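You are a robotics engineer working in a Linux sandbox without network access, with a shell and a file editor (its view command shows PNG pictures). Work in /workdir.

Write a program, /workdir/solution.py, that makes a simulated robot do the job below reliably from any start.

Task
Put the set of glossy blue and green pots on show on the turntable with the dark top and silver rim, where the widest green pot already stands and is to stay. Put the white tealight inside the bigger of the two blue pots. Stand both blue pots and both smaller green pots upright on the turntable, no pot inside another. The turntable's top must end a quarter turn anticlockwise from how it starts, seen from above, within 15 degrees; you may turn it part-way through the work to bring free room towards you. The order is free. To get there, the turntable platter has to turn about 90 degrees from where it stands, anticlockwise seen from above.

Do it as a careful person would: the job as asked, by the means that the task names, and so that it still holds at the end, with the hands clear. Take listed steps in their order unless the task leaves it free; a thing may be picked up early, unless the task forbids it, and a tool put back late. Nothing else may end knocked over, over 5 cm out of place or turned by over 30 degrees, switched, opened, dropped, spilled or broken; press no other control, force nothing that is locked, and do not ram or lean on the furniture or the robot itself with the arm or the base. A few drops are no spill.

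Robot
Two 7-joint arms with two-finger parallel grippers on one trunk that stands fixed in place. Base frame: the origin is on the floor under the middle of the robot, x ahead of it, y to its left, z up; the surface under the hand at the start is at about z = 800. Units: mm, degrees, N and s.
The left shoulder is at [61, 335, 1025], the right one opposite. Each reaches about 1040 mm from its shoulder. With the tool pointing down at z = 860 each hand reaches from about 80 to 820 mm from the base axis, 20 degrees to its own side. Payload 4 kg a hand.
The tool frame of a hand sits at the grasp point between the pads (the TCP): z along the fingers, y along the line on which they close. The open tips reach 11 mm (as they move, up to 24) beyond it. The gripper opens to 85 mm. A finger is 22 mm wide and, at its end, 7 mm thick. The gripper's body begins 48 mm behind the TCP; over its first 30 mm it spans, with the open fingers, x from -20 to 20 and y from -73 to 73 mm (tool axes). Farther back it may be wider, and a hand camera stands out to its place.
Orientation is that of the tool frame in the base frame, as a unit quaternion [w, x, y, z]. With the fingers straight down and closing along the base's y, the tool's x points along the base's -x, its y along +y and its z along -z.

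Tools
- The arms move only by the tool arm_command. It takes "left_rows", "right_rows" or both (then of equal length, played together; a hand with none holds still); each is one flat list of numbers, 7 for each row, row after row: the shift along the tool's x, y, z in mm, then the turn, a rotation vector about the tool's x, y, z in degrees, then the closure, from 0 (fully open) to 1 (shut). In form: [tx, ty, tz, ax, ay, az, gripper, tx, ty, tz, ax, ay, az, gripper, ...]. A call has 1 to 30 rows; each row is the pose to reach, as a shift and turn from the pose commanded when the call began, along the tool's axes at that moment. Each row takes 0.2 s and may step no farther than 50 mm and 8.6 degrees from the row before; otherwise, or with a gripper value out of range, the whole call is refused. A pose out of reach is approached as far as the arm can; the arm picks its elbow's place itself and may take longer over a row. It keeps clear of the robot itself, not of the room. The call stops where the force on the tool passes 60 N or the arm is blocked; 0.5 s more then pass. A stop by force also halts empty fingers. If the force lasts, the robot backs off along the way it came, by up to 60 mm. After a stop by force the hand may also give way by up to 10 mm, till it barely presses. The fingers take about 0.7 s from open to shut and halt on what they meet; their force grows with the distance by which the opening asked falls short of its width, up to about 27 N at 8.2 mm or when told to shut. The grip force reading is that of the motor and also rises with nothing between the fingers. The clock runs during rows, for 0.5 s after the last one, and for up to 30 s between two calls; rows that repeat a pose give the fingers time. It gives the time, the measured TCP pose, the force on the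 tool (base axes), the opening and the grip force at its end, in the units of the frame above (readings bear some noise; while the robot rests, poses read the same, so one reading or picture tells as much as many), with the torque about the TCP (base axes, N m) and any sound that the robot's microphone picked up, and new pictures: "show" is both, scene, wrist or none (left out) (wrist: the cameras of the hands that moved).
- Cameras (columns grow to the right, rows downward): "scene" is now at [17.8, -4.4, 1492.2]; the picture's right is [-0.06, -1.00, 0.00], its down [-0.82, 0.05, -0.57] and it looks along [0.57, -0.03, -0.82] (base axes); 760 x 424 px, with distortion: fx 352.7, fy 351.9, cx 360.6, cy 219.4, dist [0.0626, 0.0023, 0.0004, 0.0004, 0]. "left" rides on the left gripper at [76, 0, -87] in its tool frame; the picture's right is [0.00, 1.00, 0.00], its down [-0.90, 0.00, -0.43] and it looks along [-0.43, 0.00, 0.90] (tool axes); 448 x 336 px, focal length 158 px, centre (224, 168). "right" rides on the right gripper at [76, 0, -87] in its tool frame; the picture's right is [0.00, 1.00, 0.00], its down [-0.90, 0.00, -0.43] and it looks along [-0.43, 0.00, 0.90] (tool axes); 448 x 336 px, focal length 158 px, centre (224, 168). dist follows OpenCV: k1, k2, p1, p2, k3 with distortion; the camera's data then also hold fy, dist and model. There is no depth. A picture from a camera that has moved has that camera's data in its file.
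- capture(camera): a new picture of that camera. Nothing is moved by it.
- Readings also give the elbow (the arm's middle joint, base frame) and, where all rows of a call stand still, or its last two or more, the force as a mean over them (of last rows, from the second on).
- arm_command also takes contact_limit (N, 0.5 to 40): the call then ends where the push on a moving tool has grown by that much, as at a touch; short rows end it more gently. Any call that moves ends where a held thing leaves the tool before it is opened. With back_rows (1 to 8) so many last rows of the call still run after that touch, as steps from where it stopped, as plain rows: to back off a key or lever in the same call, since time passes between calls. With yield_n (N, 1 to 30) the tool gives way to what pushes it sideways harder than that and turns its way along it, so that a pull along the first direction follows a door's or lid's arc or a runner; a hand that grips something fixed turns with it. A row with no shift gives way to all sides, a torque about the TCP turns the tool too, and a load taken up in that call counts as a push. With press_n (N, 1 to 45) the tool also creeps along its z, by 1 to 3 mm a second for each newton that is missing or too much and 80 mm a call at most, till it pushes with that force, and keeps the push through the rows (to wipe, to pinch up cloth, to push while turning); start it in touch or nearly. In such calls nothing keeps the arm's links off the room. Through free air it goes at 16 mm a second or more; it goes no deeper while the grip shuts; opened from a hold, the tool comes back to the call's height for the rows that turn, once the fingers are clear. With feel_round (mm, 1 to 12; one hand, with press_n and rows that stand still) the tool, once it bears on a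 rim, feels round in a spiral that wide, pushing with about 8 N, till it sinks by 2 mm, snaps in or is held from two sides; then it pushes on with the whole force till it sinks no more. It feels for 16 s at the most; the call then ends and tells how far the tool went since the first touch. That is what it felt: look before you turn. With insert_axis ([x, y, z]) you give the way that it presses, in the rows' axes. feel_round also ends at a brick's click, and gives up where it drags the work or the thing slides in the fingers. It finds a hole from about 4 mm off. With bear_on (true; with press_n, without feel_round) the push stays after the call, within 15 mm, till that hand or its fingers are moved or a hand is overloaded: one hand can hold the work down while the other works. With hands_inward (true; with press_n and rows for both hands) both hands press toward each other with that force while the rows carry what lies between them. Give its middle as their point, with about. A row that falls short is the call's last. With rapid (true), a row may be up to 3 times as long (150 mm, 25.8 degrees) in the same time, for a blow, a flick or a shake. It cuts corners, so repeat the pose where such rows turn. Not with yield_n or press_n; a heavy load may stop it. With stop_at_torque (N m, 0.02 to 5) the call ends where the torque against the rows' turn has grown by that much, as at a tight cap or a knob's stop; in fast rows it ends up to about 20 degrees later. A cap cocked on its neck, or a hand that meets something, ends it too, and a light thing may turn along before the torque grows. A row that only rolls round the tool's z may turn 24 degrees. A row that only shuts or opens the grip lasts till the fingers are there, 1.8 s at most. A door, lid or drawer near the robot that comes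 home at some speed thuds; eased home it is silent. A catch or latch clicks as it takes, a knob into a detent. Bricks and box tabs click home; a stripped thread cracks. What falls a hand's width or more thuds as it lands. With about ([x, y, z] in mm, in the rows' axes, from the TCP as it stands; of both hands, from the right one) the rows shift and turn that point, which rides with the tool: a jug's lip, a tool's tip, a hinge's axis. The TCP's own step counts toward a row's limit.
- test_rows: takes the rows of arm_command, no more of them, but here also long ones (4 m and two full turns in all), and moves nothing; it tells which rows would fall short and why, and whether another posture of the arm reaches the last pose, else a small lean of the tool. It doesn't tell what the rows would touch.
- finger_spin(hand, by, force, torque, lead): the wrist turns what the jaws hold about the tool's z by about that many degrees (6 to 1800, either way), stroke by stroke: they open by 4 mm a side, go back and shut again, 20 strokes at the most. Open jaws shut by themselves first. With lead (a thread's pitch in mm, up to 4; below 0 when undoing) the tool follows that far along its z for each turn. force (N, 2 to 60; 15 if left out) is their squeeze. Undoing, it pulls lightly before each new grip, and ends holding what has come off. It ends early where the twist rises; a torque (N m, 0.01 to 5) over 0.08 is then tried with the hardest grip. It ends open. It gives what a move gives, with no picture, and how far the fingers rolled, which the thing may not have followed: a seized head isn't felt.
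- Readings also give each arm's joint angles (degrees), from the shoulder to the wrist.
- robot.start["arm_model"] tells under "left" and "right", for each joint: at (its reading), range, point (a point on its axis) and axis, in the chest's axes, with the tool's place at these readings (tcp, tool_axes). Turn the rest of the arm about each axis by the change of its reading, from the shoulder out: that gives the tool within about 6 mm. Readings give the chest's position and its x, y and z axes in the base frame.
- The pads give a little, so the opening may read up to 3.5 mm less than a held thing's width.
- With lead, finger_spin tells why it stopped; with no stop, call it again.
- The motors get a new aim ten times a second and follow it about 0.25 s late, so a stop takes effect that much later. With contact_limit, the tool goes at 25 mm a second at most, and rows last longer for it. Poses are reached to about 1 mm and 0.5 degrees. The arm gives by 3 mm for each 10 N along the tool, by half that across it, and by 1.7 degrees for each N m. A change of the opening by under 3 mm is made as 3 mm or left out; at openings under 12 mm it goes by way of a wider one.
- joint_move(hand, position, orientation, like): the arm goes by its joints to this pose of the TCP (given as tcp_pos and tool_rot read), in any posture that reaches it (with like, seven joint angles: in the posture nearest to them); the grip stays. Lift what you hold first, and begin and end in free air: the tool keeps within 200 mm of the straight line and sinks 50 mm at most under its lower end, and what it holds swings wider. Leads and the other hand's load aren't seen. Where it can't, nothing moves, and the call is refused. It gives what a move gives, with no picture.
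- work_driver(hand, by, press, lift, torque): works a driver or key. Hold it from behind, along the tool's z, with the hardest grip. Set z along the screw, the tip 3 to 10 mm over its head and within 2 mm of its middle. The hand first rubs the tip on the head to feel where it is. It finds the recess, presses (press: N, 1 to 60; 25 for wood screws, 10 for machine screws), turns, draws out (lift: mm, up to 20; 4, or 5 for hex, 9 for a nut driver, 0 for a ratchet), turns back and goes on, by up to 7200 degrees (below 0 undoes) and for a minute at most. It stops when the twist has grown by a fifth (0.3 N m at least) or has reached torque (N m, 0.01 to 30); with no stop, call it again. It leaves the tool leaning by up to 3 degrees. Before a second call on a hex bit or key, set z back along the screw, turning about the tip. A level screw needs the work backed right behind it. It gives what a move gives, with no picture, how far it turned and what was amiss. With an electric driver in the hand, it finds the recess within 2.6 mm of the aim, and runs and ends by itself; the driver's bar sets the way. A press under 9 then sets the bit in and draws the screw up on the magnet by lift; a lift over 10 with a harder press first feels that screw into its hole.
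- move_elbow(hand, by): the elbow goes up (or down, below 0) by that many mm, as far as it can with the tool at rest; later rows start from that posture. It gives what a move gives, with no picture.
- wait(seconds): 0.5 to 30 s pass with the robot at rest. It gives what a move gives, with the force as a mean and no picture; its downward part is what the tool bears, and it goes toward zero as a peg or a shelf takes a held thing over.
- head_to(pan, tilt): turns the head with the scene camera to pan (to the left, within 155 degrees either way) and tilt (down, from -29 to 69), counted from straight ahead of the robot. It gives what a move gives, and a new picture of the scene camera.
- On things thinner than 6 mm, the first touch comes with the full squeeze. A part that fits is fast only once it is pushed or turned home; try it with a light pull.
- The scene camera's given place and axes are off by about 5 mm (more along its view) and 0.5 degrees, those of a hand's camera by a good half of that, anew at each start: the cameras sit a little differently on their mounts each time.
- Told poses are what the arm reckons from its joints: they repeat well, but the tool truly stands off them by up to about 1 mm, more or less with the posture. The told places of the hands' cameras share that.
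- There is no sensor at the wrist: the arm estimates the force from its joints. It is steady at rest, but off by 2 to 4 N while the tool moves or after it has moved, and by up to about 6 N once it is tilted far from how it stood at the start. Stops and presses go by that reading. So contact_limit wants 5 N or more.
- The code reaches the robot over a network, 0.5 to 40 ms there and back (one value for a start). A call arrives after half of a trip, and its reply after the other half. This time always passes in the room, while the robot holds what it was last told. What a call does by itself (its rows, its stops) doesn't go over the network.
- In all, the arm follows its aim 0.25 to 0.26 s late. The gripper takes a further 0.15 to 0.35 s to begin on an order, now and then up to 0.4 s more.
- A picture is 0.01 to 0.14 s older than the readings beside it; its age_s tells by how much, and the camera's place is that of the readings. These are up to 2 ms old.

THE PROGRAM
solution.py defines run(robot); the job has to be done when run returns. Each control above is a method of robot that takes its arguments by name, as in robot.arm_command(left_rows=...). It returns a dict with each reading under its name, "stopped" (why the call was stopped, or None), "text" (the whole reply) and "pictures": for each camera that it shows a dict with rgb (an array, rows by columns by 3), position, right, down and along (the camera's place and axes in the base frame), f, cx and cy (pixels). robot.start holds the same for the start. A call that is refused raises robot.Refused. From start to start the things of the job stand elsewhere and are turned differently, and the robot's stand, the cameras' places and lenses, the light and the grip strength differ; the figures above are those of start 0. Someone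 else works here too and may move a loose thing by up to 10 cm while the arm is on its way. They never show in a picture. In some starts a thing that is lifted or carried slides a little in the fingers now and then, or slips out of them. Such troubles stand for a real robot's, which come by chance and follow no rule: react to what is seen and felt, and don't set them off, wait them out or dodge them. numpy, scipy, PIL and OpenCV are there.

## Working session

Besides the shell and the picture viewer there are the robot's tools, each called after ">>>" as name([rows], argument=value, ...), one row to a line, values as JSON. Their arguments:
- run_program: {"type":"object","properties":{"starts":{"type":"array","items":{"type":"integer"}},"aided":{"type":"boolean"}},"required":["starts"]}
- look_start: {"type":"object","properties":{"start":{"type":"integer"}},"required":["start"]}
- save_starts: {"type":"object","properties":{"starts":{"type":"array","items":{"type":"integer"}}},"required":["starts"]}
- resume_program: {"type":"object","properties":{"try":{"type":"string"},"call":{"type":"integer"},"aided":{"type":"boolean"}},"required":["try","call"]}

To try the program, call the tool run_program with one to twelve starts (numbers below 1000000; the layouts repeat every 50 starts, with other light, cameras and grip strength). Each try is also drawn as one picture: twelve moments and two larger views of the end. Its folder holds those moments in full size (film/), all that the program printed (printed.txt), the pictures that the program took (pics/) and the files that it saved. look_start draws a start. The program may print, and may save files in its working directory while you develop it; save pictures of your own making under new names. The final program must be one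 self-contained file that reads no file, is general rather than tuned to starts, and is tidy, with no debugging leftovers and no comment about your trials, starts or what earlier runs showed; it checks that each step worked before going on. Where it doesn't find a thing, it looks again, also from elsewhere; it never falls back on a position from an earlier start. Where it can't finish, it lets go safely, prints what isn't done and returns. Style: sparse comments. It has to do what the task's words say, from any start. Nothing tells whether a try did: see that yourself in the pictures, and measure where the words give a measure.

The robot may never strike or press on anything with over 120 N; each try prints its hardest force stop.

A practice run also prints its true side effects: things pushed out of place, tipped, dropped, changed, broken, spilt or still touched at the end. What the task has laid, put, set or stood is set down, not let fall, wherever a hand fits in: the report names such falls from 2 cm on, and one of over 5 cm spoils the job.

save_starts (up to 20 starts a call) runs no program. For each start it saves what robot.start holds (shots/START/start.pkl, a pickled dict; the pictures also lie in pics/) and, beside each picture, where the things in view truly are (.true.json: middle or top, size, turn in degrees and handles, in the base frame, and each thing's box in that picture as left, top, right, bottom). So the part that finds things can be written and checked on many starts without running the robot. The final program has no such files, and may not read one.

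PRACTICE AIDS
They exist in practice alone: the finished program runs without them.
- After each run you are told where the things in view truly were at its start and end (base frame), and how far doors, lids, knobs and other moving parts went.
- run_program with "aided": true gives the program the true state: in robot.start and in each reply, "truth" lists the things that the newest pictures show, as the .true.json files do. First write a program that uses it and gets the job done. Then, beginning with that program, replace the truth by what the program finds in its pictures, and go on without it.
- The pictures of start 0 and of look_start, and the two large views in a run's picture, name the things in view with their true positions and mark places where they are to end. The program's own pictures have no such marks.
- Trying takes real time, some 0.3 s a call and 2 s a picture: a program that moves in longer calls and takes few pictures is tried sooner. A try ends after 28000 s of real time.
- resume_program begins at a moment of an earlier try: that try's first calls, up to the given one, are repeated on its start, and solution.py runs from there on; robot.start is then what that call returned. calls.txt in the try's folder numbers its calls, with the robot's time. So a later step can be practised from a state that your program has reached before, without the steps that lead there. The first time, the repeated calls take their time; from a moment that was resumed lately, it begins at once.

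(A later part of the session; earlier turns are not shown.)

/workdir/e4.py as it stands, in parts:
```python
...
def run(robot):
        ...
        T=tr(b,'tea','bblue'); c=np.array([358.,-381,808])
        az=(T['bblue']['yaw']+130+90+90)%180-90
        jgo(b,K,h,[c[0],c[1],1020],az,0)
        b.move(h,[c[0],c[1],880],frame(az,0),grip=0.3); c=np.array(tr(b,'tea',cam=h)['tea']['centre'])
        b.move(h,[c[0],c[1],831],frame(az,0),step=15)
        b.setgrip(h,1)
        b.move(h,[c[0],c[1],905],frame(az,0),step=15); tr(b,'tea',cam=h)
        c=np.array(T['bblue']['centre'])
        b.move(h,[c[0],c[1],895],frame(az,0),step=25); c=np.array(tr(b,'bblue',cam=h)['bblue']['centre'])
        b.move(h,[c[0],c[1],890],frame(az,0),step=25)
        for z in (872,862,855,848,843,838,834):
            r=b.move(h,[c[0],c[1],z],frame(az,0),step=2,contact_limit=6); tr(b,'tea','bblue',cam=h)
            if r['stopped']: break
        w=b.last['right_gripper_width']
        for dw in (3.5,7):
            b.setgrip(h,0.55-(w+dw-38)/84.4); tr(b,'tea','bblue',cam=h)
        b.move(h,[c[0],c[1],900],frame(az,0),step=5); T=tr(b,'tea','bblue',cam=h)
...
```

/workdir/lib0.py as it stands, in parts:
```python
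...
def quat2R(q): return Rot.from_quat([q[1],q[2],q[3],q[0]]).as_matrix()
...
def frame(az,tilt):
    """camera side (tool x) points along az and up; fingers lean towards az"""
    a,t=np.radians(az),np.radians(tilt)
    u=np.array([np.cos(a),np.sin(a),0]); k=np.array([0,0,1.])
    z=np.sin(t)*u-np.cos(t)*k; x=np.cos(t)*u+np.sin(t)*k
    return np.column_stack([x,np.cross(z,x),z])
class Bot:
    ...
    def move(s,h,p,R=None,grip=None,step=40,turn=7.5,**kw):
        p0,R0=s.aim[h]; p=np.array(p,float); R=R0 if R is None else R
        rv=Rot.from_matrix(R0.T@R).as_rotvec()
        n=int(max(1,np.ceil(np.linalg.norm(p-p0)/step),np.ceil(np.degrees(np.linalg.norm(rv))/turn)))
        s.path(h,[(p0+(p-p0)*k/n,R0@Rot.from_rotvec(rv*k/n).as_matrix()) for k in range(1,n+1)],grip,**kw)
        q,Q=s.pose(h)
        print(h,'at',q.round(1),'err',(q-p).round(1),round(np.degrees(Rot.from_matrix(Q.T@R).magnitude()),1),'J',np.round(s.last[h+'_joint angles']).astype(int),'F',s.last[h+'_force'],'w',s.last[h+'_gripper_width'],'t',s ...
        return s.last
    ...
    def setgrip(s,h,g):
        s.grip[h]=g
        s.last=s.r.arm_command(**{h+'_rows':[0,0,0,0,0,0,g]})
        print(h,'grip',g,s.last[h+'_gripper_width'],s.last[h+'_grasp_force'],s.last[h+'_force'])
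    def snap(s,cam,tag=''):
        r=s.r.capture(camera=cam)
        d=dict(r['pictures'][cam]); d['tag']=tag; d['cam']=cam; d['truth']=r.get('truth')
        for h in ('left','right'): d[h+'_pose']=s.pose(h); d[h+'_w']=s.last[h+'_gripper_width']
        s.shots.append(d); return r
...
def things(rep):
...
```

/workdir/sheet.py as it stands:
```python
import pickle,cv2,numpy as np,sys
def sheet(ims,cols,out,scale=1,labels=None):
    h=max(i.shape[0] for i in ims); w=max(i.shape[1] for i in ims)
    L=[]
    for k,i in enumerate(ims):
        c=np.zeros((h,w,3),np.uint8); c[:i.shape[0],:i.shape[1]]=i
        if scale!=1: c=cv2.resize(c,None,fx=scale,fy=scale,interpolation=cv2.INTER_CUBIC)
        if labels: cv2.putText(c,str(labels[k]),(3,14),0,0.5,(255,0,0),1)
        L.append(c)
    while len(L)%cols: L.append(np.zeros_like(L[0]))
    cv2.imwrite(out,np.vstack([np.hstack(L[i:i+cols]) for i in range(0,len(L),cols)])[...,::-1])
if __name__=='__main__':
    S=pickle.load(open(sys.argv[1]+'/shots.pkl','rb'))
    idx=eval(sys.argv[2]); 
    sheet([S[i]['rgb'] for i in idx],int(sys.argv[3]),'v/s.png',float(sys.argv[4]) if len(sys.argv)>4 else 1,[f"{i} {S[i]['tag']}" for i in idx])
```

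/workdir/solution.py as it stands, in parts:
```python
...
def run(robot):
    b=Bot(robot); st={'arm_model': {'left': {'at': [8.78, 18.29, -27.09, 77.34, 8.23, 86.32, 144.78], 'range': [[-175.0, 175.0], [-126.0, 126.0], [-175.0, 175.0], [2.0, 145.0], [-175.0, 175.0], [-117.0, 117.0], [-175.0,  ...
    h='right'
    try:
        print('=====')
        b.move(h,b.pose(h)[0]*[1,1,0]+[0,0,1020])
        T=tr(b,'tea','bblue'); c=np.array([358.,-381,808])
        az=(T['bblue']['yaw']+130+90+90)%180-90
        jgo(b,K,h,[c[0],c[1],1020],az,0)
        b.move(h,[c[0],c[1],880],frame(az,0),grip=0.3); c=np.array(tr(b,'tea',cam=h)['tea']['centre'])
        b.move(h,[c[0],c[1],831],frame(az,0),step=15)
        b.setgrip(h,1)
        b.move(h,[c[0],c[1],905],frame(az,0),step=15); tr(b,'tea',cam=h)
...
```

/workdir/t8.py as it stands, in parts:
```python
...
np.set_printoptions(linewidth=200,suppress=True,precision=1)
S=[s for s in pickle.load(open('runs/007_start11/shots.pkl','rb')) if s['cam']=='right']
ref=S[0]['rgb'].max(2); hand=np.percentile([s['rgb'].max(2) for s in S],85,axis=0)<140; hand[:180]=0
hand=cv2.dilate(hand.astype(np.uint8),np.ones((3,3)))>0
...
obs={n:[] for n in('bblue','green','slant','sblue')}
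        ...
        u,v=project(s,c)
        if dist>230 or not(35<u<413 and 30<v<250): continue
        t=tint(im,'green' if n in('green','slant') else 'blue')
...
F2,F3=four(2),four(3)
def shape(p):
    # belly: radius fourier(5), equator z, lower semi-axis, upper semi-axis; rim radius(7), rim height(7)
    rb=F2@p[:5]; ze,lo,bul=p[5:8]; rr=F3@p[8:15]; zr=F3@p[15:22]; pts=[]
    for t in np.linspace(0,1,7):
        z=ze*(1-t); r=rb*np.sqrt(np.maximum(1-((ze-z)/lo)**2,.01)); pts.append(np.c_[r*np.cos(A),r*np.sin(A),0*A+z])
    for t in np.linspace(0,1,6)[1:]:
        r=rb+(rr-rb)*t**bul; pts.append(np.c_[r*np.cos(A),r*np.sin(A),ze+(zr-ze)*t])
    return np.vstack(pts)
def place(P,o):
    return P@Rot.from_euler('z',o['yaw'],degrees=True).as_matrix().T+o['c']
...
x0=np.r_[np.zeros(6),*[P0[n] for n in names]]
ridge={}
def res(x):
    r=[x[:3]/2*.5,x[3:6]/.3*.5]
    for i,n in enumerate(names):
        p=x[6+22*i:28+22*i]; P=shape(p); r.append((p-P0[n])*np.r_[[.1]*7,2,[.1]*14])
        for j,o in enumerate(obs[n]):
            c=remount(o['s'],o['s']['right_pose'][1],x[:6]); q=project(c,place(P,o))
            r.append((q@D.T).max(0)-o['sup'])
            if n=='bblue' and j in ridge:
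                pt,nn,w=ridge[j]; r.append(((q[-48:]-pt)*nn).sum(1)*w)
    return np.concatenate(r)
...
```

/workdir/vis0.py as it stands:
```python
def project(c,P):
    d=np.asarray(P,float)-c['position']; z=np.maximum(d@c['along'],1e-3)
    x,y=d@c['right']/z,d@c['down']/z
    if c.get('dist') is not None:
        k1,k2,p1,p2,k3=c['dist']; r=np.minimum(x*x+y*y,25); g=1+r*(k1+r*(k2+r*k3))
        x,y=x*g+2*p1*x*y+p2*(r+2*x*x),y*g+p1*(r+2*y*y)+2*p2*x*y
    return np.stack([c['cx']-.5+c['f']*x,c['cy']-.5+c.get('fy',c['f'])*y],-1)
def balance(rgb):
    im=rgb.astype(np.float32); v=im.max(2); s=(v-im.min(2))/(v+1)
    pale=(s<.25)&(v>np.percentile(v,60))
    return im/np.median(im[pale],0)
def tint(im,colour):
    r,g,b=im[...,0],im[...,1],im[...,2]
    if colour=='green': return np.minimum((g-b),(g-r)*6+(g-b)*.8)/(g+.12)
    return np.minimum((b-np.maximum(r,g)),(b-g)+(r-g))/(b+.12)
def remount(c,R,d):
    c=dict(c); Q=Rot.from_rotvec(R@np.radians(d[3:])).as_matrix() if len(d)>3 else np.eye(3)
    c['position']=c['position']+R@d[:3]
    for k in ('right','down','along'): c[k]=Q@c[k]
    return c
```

```bash
cd /workdir; python3 - <<'E'
import pickle,cv2,numpy as np
from sheet import sheet
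S=pickle.load(open('/workdir/runs/008_start11/shots.pkl','rb'))
def z(i): return cv2.resize(S[i]['rgb'][120:262,130:318],(448,336),interpolation=cv2.INTER_CUBIC)
sheet([z(3),z(5),z(8),S[11]['rgb'],S[13]['rgb'],S[15]['rgb'],S[18]['rgb'],S[20]['rgb'],S[24]['rgb'][:336,100:548]],3,'v/s.png',1,[3,5,8,11,13,15,18,20,24])
E
```

```text
(no output)
```

View /workdir/v/s.png

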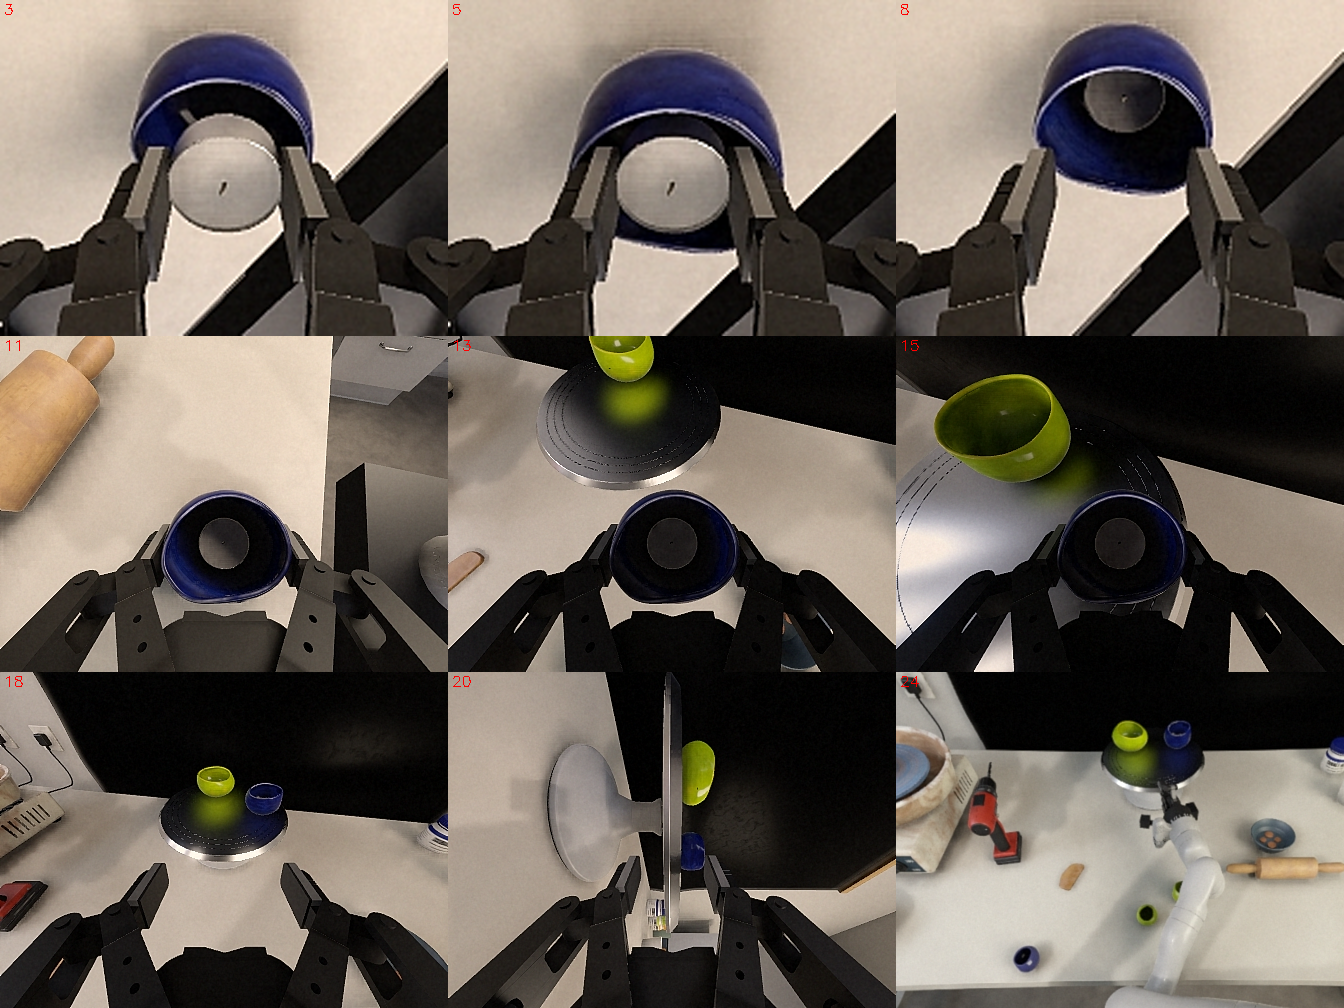

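```bash
cd /workdir; cat > t9.py <<'E'
src=open('t8.py').read()
src=src[:src.index("names=[")]
src=src.replace("if s['cam']=='right']","if s['cam']=='right'][2:]+[pickle.load(open('runs/008_start11/shots.pkl','rb'))[9]]").replace("hand[:180]=0","hand[:188]=0").replace("dist>230","dist>260")
exec(src)
p0=np.array([36.5,0,0,-1.2,0.8,24,29.8,3,31.6,4.6,2.6,-1.4,-2.2,0.1,-2.1,51.7,-1.1,1.6,0.3,-1.3,-0.2,0.4])
x=np.r_[-3.3,-0.8,1.6,0,-.1,-.2,p0]; x0=x.copy(); ridge={}
O=obs['bblue']
def res(x):
    r=[(x[:3]-x0[:3])*3,(x[3:6]-x0[3:6])*20,(x[6:]-p0)*.2]; P=shape(x[6:])
    r.append((P.max(0)-[37,39,54])*3); r.append((P.min(0)[:2]+[37,39])*3)
    for j,o in enumerate(O):
        c=remount(o['s'],o['s']['right_pose'][1],x[:6]); q=project(c,place(P,o))
        r.append((q@D.T).max(0)-o['sup'])
        if j in ridge:
            pt,nn,w=ridge[j]; r.append(((q[-48:]-pt)*nn).sum(1)*w)
    return np.concatenate(r)
for it in range(7):
    P=shape(x[6:])
    for j,o in enumerate(O):
        c=remount(o['s'],o['s']['right_pose'][1],x[:6]); q=project(c,place(P,o))[-48:]
        tn=np.roll(q,1,0)-np.roll(q,-1,0); nn=np.c_[tn[:,1],-tn[:,0]]; nn/=np.linalg.norm(nn,axis=1)[:,None]
        nn*=np.sign(((q-q.mean(0))*nn).sum(1))[:,None]
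        off=np.arange(-8,5,.25); sp=q[:,None]+off[None,:,None]*nn[:,None]
        v=map_coordinates(o['im'][...,0],[sp[...,1],sp[...,0]],order=1)
        g=v[:,4:]-v[:,:-4]; k=np.argmax(g>.09,1)
        k=np.array([a+np.argmax(gg[a:a+5]) for a,gg in zip(k,g)])
        ridge[j]=(q+(off[k+2]+1.6*170/o['dist'])[:,None]*nn,nn,(g.max(1)>.09)*1.5)
    sol=least_squares(res,x,loss='cauchy',f_scale=.8,max_nfev=15); x=sol.x
print(len(O),sol.cost,x[:6]); p=x[6:]; print(repr(p)); P=shape(p); print(P.min(0),P.max(0))
print('rim r',(F3@p[8:15])[::2]); print('rim z',(F3@p[15:22])[::2])
pickle.dump(p,open('bblue.pkl','wb'))
rim=P[-48:,:2]; inner=rim*(1-1.6/np.linalg.norm(rim,axis=1))[:,None]
t=np.linspace(0,48,960,endpoint=False); fine=np.c_[[np.interp(t,np.arange(49),np.r_[inner[:,k],inner[0,k]]) for k in(0,1)]].T
for a in range(0,180,10):
    u=np.array([np.cos(np.radians(a)),np.sin(np.radians(a))]); v=np.array([-u[1],u[0]]); U,V=fine@u,fine@v; best=(0,)
    for o in np.arange(-10,10.1,.5):
        m=np.abs(V-o)<=11; hi,lo=U[m&(U>0)].min(),U[m&(U<0)].max()
        if hi-lo>best[0]: best=(hi-lo,(hi+lo)/2*u+o*v,V.max()-o,o-V.min())
    print(a,round(best[0],1),best[1],np.round(best[2:],1))
ims=[]
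for j,o in enumerate(O[:12]):
    c=remount(o['s'],o['s']['right_pose'][1],x[:6]); q=project(c,place(P,o)); m=q.mean(0).round()
    im=cv2.resize(cv2.getRectSubPix(o['s']['rgb'],(91,91),tuple(m)),None,fx=3,fy=3,interpolation=cv2.INTER_CUBIC)
    qq=(q-m+45)*3+1
    for a in np.r_[qq[-48:],cv2.convexHull(qq.astype(np.float32))[::2,0]]: cv2.circle(im,tuple(a.round().astype(int)),1,(255,0,0),-1)
    ims.append(im)
sheet(ims,5,'v/s.png')
E
python3 t9.py
```

```text
{'bblue': 7, 'green': 10, 'slant': 10, 'sblue': 7}
7 102.22693873121304 [-3.   2.   1.4  0.7 -0.1  0.2]
array([36. , -0.6,  1.8, -1.2, -0.4, 29. , 42.3,  3.4, 31.7,  4.2,  3.1, -1.3, -2.4,  0.1, -1.9, 51.3, -1.4,  1. ,  0. , -0.6,  0.1,  0.4])
[-35.4 -35.4   0. ] [35.4 38.9 54. ]
rim r [34.7 33.  32.3 33.1 35.  37.  37.9 37.3 35.1 32.  29.2 27.1 26.1 25.8 25.6 25.5 25.5 26.3 28.1 30.8 33.9 36.3 37.2 36.5]
rim z [50.  50.2 50.5 50.6 50.8 51.2 51.9 52.6 53.4 53.9 53.9 53.4 52.6 51.7 51.1 50.7 50.7 50.7 50.7 50.5 50.2 49.9 49.7 49.8]
0 50.3 [3.8 0. ] [36.3 28.4]
10 50.2 [2.2 2.9] [33.7 32.8]
20 50.5 [3.  2.2] [34.6 33.1]
30 51.4 [3.4 2.6] [34. 34.]
40 50.6 [2.9 2.4] [33.1 34.5]
50 50.1 [2.6 2.3] [32.  34.8]
60 50.3 [1.6 3.8] [29.1 36.1]
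70 51.4 [0.4 5.5] [26.1 36.9]
80 52.9 [0.9 5.1] [25.9 34.7]
90 54.5 [1.5 5. ] [26.2 32.3]
100 56.8 [3.3 4.3] [28.3 28.6]
110 59.6 [3.8 4.1] [29.1 26.4]
120 62.2 [5.8 3.9] [31.  23.7]
130 60.2 [5.1 2.5] [29.4 26.1]
140 57.3 [4.7 0.6] [27.3 29.3]
150 54.9 [ 4.6 -0.3] [26.  32.1]
160 53.0 [ 4.5 -1.6] [24.9 35.2]
170 51.4 [ 4.6 -1.8] [25.5 37. ]
```

View /workdir/v/s.png

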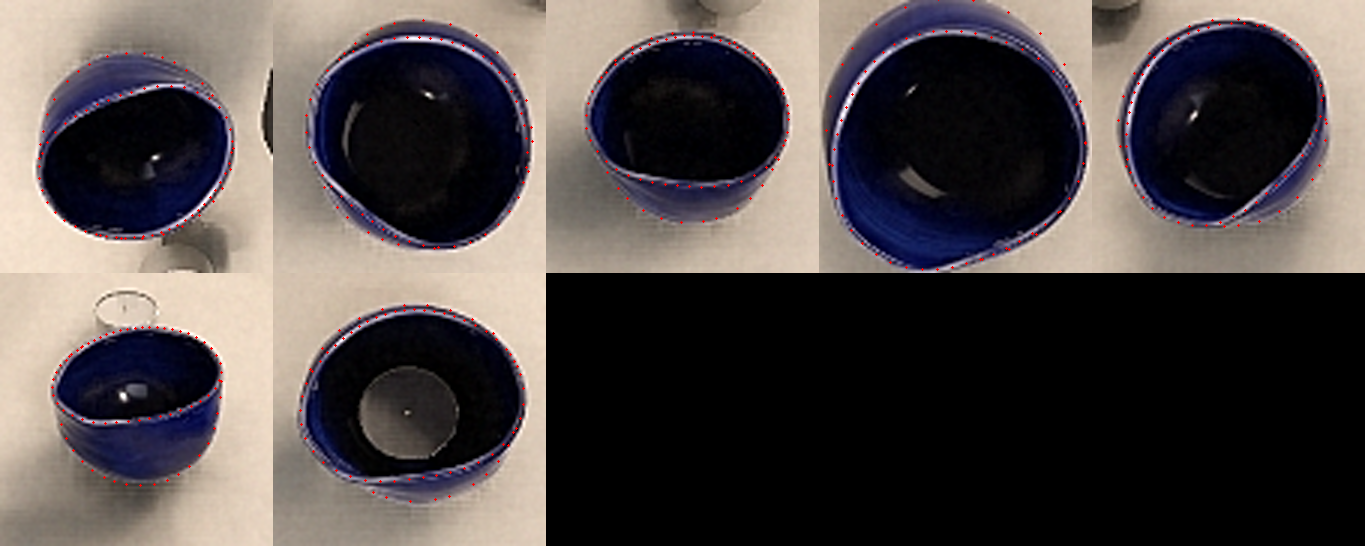

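```bash
cd /workdir; head -12 runs/008_start11/calls.txt | tail -12 | tr '\n' ';'; sed -n 76,86p runs/008_start11/calls.txt | tr '\n' ';'; python3 - <<'E'
s=open('e4.py').read()
a=s.index("        b.move(h,[c[0],c[1],895]"); b=s.index("    finally")
s=s[:a]+'''        b.move(h,[333,-285,895],frame(az,0),step=25)
        def pot(show=True):
            T=things(b.snap(h)); t=T['bblue']
            if show: print('    pot',t['centre'],t['yaw'],t['tilt'],'tea',T['tea']['centre'],T['tea']['tilt'])
            return np.array(t['centre']),t['yaw']
        for da,du,dv in ((0,0,0),(0,3,0),(0,-3,0),(0,0,3),(0,0,-3),(10,0,0),(-10,0,0),(0,0,0)):
            c,yaw=pot(False); Q=Rot.from_euler('z',yaw,degrees=True).as_matrix()
            az=(yaw+120+da+180)%180-90; u=Q@[-.5,.866,0]; v=Q@[.866,.5,0]
            m=c+Q@[5,3.5,0]+du*u+dv*v; print('TRY',da,du,dv,c,yaw)
            b.move(h,[m[0],m[1],892],frame(az,0),step=15)
            for z in (865,850,842,837):
                r=b.move(h,[m[0],m[1],z],frame(az,0),step=2,contact_limit=6); pot()
                if r['stopped']: break
            if (da,du,dv)==(0,0,0) and len(b.shots)>20:
                w=b.last['right_gripper_width']; b.setgrip(h,0.55-(w+3.5-38)/84.4); pot()
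            b.move(h,[m[0],m[1],892],frame(az,0),step=6); pot()
'''+s[b:]
open('e5.py','w').write(s)
E
cat lib0.py kin0.py e5.py > solution.py
```

```text
1 10.1 s joint_move;2 11.4 s arm_command;3 14.0 s joint_move;4 15.1 s arm_command;5 15.1 s capture;6 15.8 s arm_command;7 15.9 s capture;8 17.8 s arm_command;9 17.8 s capture;10 19.7 s arm_command;11 19.7 s capture;12 21.4 s arm_command;76 130.8 s capture;77 134.7 s joint_move;78 136.2 s arm_command;79 136.2 s capture;80 137.5 s arm_command;81 139.3 s arm_command;82 140.8 s arm_command;83 140.9 s capture;84 142.2 s arm_command;85 142.2 s capture;86 142.9 s arm_command;
```

>>> resume_program(try="runs/007_start11", call=74, aided=true)

```text
start 11: the program crashed; ended at 131 s after 2 calls; force stops 0; side effects: none; picture: runs/009_start11/film.png
truly, at the start (base frame, mm): tealight middle [358.0, -381.0, 808.0], turned 52.0 degrees; large round pot middle [306.0, -191.0, 827.0], turned 83.0 degrees; top of the turntable top [880.0, 0.0, 925.0], turned -90.0 degrees; small round pot middle [464.0, -77.0, 821.0], turned 57.0 degrees; small round pot middle [294.0, 278.0, 821.0], turned -31.0 degrees; turntable platter middle [880.0, 0.0, 919.0], turned to -0.0 degrees (shut 0.0, open 90.0); slant-mouthed pot middle [403.0, 17.0, 818.0], turned -170.0 degrees; wooden rib middle [533.0, 222.0, 803.0], turned -20.0 degrees; rolling pin middle [535.0, -340.0, 828.0], turned -90.0 degrees; cordless drill middle [608.0, 399.0, 893.0], turned 10.0 degrees; drill clutch ring middle [663.0, 408.0, 958.0], turned to 320.4 degrees (shut 0.0, open 320.0); drill chuck with its bit middle [700.0, 415.0, 958.0], turned to 0.0 degrees (shut 0.0, open 90.0); cut-out clay disc middle [630.0, -330.0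, 809.0], turned -90.0 degrees; cut-out clay disc middle [650.0, -310.0, 809.0], turned -90.0 degrees; scrap dish middle [650.0, -330.0, 818.0], turned -90.0 degrees; cut-out clay disc middle [650.0, -350.0, 809.0], turned -90.0 degrees
truly, at the end (base frame, mm): top of the turntable top [880.0, 0.0, 925.0], turned -90.0 degrees; small round pot middle [464.0, -77.0, 821.0], turned 57.0 degrees; small round pot middle [294.0, 278.0, 821.0], turned -31.0 degrees; turntable platter middle [880.0, 0.0, 919.0], turned to -0.0 degrees (shut 0.0, open 90.0); slant-mouthed pot middle [403.0, 17.0, 818.0], turned -170.0 degrees; water bowl middle [370.0, 680.0, 831.0], turned -90.0 degrees; wooden rib middle [533.0, 222.0, 803.0], turned -20.0 degrees; wheel speed dial middle [520.0, 622.0, 854.0], turned to 0.0 degrees (shut 0.0, open 240.0); cordless drill middle [608.0, 399.0, 893.0], turned 10.0 degrees; sponge middle [320.0, 840.0, 816.0]; wheel direction switch middle [521.0, 788.0, 850.0], slid to -0.0 (shut 0.0, open 12.0); drill clutch ring middle [663.0, 408.0, 958.0], turned to 320.4 degrees (shut 0.0, open 320.0); wheel power switch middle [521.0, 825.0, 850.0], slid to -0.0 (shut 0.0, open 12.0)
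truly, parts that move: turntable platter turns from 0 (shut) to 90 (open) degrees: -0 at the start, -0 to -0 on the way, -0 at the end; drill clutch ring turns from 0 (shut) to 320 (open) degrees: 320.4 at the start, 320.4 to 320.4 on the way, 320.4 at the end; drill chuck with its bit turns from 0 (shut) to 90 (open) degrees: 0 at the start, 0 to 0 on the way, 0 at the end; wheel speed dial turns from 0 (shut) to 240 (open) degrees: 0 at the start, 0 to 0 on the way, 0 at the end; wheel direction switch slides from 0 (shut) to 12 (open) mm: -0 at the start, -0 to -0 on the way, -0 at the end; wheel power switch slides from 0 (shut) to 12 (open) mm: -0 at the start, -0 to -0 on the way, -0 at the end
=====
right at [ 267.9  273.  1019.8] err [ 1.1  0.1 -0.2] 0.2 J [ 63  49 -51  56  61  90 -94] F [2.9, -1.3, -1.9] w 85.3 t 130.8
   TRUE tea []
   TRUE bblue []
Traceback (most recent call last):
  File "solution.py", line 138, in run
    az=(T['bblue']['yaw']+130+90+90)%180-90
        ~^^^^^^^^^
KeyError: 'bblue'
```

```bash
cd /workdir; python3 - <<'E'
s=open('e5.py').read()
a=s.index("        print('=====')"); b=s.index("        def pot(")
s=s[:a]+"        b.grip[h]=1\n"+s[b:]
open('e5.py','w').write(s)
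E
cat lib0.py kin0.py e5.py > solution.py
cat > cp.sh <<'E'
sed -e 's/ J \[[^]]*\]//' -e 's/right at//' -e 's/err \[[^]]*\]//' -e 's/\.0\b//g' -e 's/STOP.*/STOP/' -e 's/ t [0-9.]*$//' $1 | awk '/^    /{printf " | %s",$0;next}{printf "\n%s",$0}' | tr -s ' '
E
```

```text
(no output)
```

>>> resume_program(try="runs/008_start11", call=84, aided=true)

```text
start 11: the program ran to its end; ended at 209 s after 66 calls; force stops 0; side effects: tealight is still touched; pot blue large is still touched; picture: runs/010_start11/film.png
truly, at the start (base frame, mm): tealight middle [358.0, -381.0, 808.0], turned 52.0 degrees; large round pot middle [306.0, -191.0, 827.0], turned 83.0 degrees; top of the turntable top [880.0, 0.0, 925.0], turned -90.0 degrees; small round pot middle [464.0, -77.0, 821.0], turned 57.0 degrees; small round pot middle [294.0, 278.0, 821.0], turned -31.0 degrees; turntable platter middle [880.0, 0.0, 919.0], turned to -0.0 degrees (shut 0.0, open 90.0); slant-mouthed pot middle [403.0, 17.0, 818.0], turned -170.0 degrees; wooden rib middle [533.0, 222.0, 803.0], turned -20.0 degrees; rolling pin middle [535.0, -340.0, 828.0], turned -90.0 degrees; cordless drill middle [608.0, 399.0, 893.0], turned 10.0 degrees; drill clutch ring middle [663.0, 408.0, 958.0], turned to 320.4 degrees (shut 0.0, open 320.0); drill chuck with its bit middle [700.0, 415.0, 958.0], turned to 0.0 degrees (shut 0.0, open 90.0); cut-out clay disc middle [630.0, -330.0, 809.0], turned -90.0 degrees; cut-out clay disc middle [650.0, -310.0, 809.0], turned -90.0 degrees; scrap dish middle [650.0, -330.0, 818.0], turned -90.0 degrees; cut-out clay disc middle [650.0, -350.0, 809.0], turned -90.0 degrees
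truly, at the end (base frame, mm): tealight middle [329.0, -281.0, 869.0], turned 42.0 degrees; large round pot middle [332.0, -287.0, 860.0], turned 84.0 degrees; top of the turntable top [880.0, 0.0, 925.0], turned -90.0 degrees; small round pot middle [464.0, -77.0, 821.0], turned 57.0 degrees; small round pot middle [294.0, 278.0, 821.0], turned -31.0 degrees; turntable platter middle [880.0, 0.0, 919.0], turned to -0.0 degrees (shut 0.0, open 90.0); slant-mouthed pot middle [403.0, 17.0, 818.0], turned -170.0 degrees; rolling pin middle [535.0, -340.0, 828.0], turned -90.0 degrees; cut-out clay disc middle [630.0, -330.0, 809.0], turned -90.0 degrees; cut-out clay disc middle [650.0, -310.0, 809.0], turned -90.0 degrees; scrap dish middle [650.0, -330.0, 818.0], turned -90.0 degrees; cut-out clay disc middle [650.0, -350.0, 809.0], turned -90.0 degrees; water bowl middle [370.0, 680.0, 831.0], turned -90.0 degrees; cut-out clay disc middle [670.0, -330.0, 809.0], turned -90.0 degrees; wheel speed dial middle [520.0, 622.0, 854.0], turned to 0.0 degrees (shut 0.0, open 240.0); bisque test tile middle [520.0, -620.0, 804.0], turned -90.0 degrees
truly, parts that move: turntable platter turns from 0 (shut) to 90 (open) degrees: -0 at the start, -0 to -0 on the way, -0 at the end; drill clutch ring turns from 0 (shut) to 320 (open) degrees: 320.4 at the start, 320.4 to 320.4 on the way, 320.4 at the end; drill chuck with its bit turns from 0 (shut) to 90 (open) degrees: 0 at the start, 0 to 0 on the way, 0 at the end; wheel speed dial turns from 0 (shut) to 240 (open) degrees: 0 at the start, 0 to 0 on the way, 0 at the end; wheel direction switch slides from 0 (shut) to 12 (open) mm: -0 at the start, -0 to -0 on the way, -0 at the end; wheel power switch slides from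 0 (shut) to 12 (open) mm: -0 at the start, -0 to -0 on the way, -0 at the end
0, 834.0] 94.0 0 tea [329.0, -280.0, 843.0] 0
STOP stopped in row 6 (right hand): the force on the tool changed by as much as was asked; the commanded pose now lies on the row's line, as far along as the tool got
right at [ 329.  -280.3  858.1] err [-0.   0.4  8.1] 0.3 J [  7  14  -3 133   1  32 -68] F [2.8, 1.6, 1.5] w 37.4 t 186.3
    pot [332.0, -285.0, 827.0] 94.0 0 tea [329.0, -280.0, 836.0] 0
right at [ 328.9 -281.2  892.3] err [-0.1 -0.5  0.3] 0.2 J [  7   9  -3 130   1  41 -66] F [0.7, 1.8, -2.0] w 37.4 t 188.0
    pot [333.0, -286.0, 861.0] 94.0 0 tea [329.0, -281.0, 870.0] 0
TRY -10 0 0 [ 333. -286.  861.] 94.0
right at [ 329.1 -282.1  891.6] err [-0.1 -0.8 -0.4] 0.2 J [  8   9  -2 130   0  40 -76] F [0.9, 0.3, -1.0] w 37.4 t 189.0
right at [ 329.1 -282.1  865.4] err [-0.1 -0.8  0.4] 0.3 J [  8  13  -2 133   0  34 -76] F [0.8, 2.1, -0.3] w 37.4 t 192.3
    pot [332.0, -287.0, 834.0] 84.0 0 tea [329.0, -281.0, 843.0] 0
STOP stopped in row 6 (right hand): the force on the tool changed by as much as was asked; the commanded pose now lies on the row's line, as far along as the tool got
right at [ 329.2 -281.9  858. ] err [ 0.  -0.6  8. ] 0.3 J [  8  14  -2 133   0  32 -76] F [1.4, 0.2, 1.7] w 37.4 t 194.1
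    pot [332.0, -287.0, 827.0] 84.0 0 tea [329.0, -281.0, 836.0] 0
right at [ 329.8 -281.   892.6] err [0.6 0.3 0.6] 0.4 J [  9  10  -1 130   1  41 -77] F [0.0, 0.1, -2.4] w 37.4 t 195.8
    pot [332.0, -287.0, 861.0] 84.0 1 tea [329.0, -281.0, 870.0] 0
TRY 0 0 0 [ 332. -287.  861.] 84.0
right at [ 329.5 -281.1  892.2] err [0.5 0.6 0.2] 0.5 J [  9  10  -1 130   1  41 -77] F [0.1, 0.1, -2.4] w 37.4 t 196.6
right at [ 328.4 -281.1  864.6] err [-0.6  0.6 -0.4] 0.5 J [  9  14  -1 132   1  35 -77] F [0.4, 1.9, -0.9] w 37.4 t 199.9
    pot [331.0, -287.0, 834.0] 84.0 1 tea [328.0, -281.0, 843.0] 0
STOP stopped in row 6 (right hand): the force on the tool changed by as much as was asked; the commanded pose now lies on the row's line, as far along as the tool got
right at [ 328.5 -281.3  858.2] err [-0.5  0.4  8.2] 0.5 J [  9  14  -1 133   1  33 -77] F [3.1, 0.7, -0.8] w 37.4 t 201.7
    pot [331.0, -287.0, 827.0] 85.0 1 tea [328.0, -281.0, 836.0] 0
right grip 0.5156398104265404 37.4 0.0 [1.3, 0.5, -1.4]
    pot [332.0, -287.0, 827.0] 85.0 0 tea [329.0, -281.0, 836.0] 0
right at [ 329.4 -282.1  891.4] err [ 0.4 -0.4 -0.6] 0.6 J [  9   9  -1 130   0  40 -76] F [1.3, 0.5, -0.5] w 37.4 t 209.0
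    pot [332.0, -287.0, 860.0] 84.0 0 tea [329.0, -281.0, 869.0] 0
```

```bash
cd /workdir; sh cp.sh runs/010_start11/printed.txt | cut -c1-130 | head -50
```

```text
TRY 0 0 0 [ 333. -285. 827.] 84
 [ 330.7 -279. 891.2] 0 F [1.7, 0.4, 0.7] w 37.4
 [ 330.9 -279.3 864.4] 0.1 F [1.4, 0.7, 1.5] w 37.4 | pot [333, -285, 827] 84 0 tea [331, -279, 842] 0
STOP
 [ 330.5 -279.5 858.4] 0.1 F [1.6, -1.4, 0.4] w 37.4 | pot [333, -285, 827] 84 0 tea [330, -279, 836] 0
 [ 330.6 -279.4 892.7] 0.1 F [1.9, 0.4, -2.7] w 37.4 | pot [333, -285, 861] 84 0 tea [330, -279, 870] 0
TRY 0 3 0 [ 333. -285. 861.] 84
 [ 327.9 -281. 892.6] 0.1 F [1.7, 1.4, -0.6] w 37.4
 [ 327.6 -281.1 865.3] 0.1 F [-0.3, 0.3, -2.8] w 37.4 | pot [330, -287, 834] 84 0 tea [327, -280, 843] 0
STOP
 [ 327.6 -280.8 858.5] 0.1 F [1.7, 0.7, 0.2] w 37.4 | pot [330, -286, 827] 84 0 tea [328, -280, 836] 0
 [ 327.8 -280.7 892.2] 0.1 F [2.5, -1.1, -1] w 37.4 | pot [330, -286, 861] 84 0 tea [328, -280, 870] 0
TRY 0 -3 0 [ 330. -286. 861.] 84
 [ 329.8 -279.8 891.5] 0.1 F [0.8, -1, -1.6] w 37.4
 [ 329.8 -280.1 865.3] 0.1 F [1.5, 3.6, -2] w 37.4 | pot [333, -285, 834] 84 0 tea [330, -279, 843] 0
STOP
 [ 329.9 -279.5 858.3] 0.1 F [0, 0, 1.2] w 37.4 | pot [332, -285, 827] 84 0 tea [330, -279, 836] 0
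 [ 330.1 -279.3 892.4] 0.4 F [1.6, 0.5, -1.2] w 37.4 | pot [333, -285, 861] 84 1 tea [330, -279, 870] 0
TRY 0 0 3 [ 333. -285. 861.] 84
 [ 328.8 -277.3 891.9] 0.4 F [-0.2, 0.1, -1] w 37.4
 [ 328.8 -277.2 864.7] 0.4 F [0.6, 1.2, -0.7] w 37.4 | pot [332, -283, 833] 84 1 tea [329, -277, 843] 0
STOP
 [ 328.9 -277. 858.4] 0.4 F [1.6, 0.7, 2.3] w 37.4 | pot [331, -283, 827] 84 1 tea [329, -277, 836] 0
 [ 328.8 -277.1 892.6] 0.2 F [1.9, 0.7, -1.5] w 37.4 | pot [331, -283, 861] 84 0 tea [329, -276, 870] 0
TRY 0 0 -3 [ 331. -283. 861.] 84
 [ 329.4 -280.6 891.8] 0.1 F [0.7, 0.6, -0.3] w 37.4
 [ 329.3 -280.5 864.8] 0.1 F [-1.1, 0.1, -0.5] w 37.4 | pot [332, -286, 834] 84 0 tea [329, -280, 843] 0
STOP
 [ 329.2 -280.4 858.2] 0.2 F [-0.4, 1.5, -0.6] w 37.4 | pot [332, -286, 827] 84 0 tea [329, -280, 836] 0
 [ 329.2 -280.7 891.8] 0.2 F [0.9, 0.1, -2.2] w 37.4 | pot [332, -286, 861] 84 0 tea [329, -280, 870] 0
TRY 10 0 0 [ 332. -286. 861.] 84
 [ 329. -280.6 892. ] 0.3 F [0.8, 0, -1.4] w 37.4
 [ 328.7 -280.6 865. ] 0.3 F [0.4, 1.3, -1.3] w 37.4 | pot [332, -285, 834] 94 0 tea [329, -280, 843] 0
STOP
 [ 329. -280.3 858.1] 0.3 F [2.8, 1.6, 1.5] w 37.4 | pot [332, -285, 827] 94 0 tea [329, -280, 836] 0
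 [ 328.9 -281.2 892.3] 0.2 F [0.7, 1.8, -2] w 37.4 | pot [333, -286, 861] 94 0 tea [329, -281, 870] 0
TRY -10 0 0 [ 333. -286. 861.] 94
 [ 329.1 -282.1 891.6] 0.2 F [0.9, 0.3, -1] w 37.4
 [ 329.1 -282.1 865.4] 0.3 F [0.8, 2.1, -0.3] w 37.4 | pot [332, -287, 834] 84 0 tea [329, -281, 843] 0
STOP
 [ 329.2 -281.9 858. ] 0.3 F [1.4, 0.2, 1.7] w 37.4 | pot [332, -287, 827] 84 0 tea [329, -281, 836] 0
 [ 329.8 -281. 892.6] 0.4 F [0, 0.1, -2.4] w 37.4 | pot [332, -287, 861] 84 1 tea [329, -281, 870] 0
TRY 0 0 0 [ 332. -287. 861.] 84
 [ 329.5 -281.1 892.2] 0.5 F [0.1, 0.1, -2.4] w 37.4
 [ 328.4 -281.1 864.6] 0.5 F [0.4, 1.9, -0.9] w 37.4 | pot [331, -287, 834] 84 1 tea [328, -281, 843] 0
STOP
 [ 328.5 -281.3 858.2] 0.5 F [3.1, 0.7, -0.8] w 37.4 | pot [331, -287, 827] 85 1 tea [328, -281, 836] 0
right grip 0.5156398104265404 37.4 0 [1.3, 0.5, -1.4] | pot [332, -287, 827] 85 0 tea [329, -281, 836] 0
 [ 329.4 -282.1 891.4] 0.6 F [1.3, 0.5, -0.5] w 37.4 | pot [332, -287, 860] 84 0 tea [329, -281, 869] 0
```

```bash
cd /workdir; cat > t10.py <<'E'
exec(open('lib0.py').read()); exec(open('vis0.py').read())
ims=[];cs=[]
for s in range(30):
    d=pickle.load(open(f'shots/{s}/start.pkl','rb'))
    for h in('left','right'):
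        c=d['pictures'][h]; ims.append(balance(c['rgb']).mean(2)); R=quat2R(d[h+'_tool_rot'])
        cs.append(np.r_[R.T@(c['position']-d[h+'_tcp_pos']),R.T@c['along']])
print(np.mean(cs,0).round(3),np.std(cs,0).round(3))
S=pickle.load(open('runs/007_start11/shots.pkl','rb')); s=S[13]; p,R=s['right_pose']
c=remount(s,R,np.array([-3.3,-0.8,1.6,0,-.1,-.2]))
k=5; x0,y0=20,175
im=cv2.resize(s['rgb'][y0:336,x0:300],None,fx=k,fy=k,interpolation=cv2.INTER_CUBIC); im=(255*(im/255)**.6).astype(np.uint8)
def line(a,b,col=(255,0,0)):
    q=(project(c,p+np.array([a,b])@R.T)-[x0,y0]+.5)*k
    cv2.line(im,tuple(q[0].round().astype(int)),tuple(q[1].round().astype(int)),col,1)
for g in(1,-1):
    line((11,g*42.6,11),(11,g*49.5,11)); line((11,g*42.6,11),(-11,g*42.6,11)); line((-11,g*42.6,11),(-11,g*42.6,-25)); line((11,g*49.5,11),(11,g*49.5,-25))
    line((12,g*73,-35),(12,g*73,-70),(0,0,255))
line((10,-20,-48),(10,20,-48),(0,255,0))
cv2.imwrite('v/s.png',im[...,::-1])
E
python3 t10.py
```

```text
[ 76.157   0.117 -85.962  -0.43   -0.      0.903] [0.546 0.49  0.365 0.001 0.001 0.   ]
```

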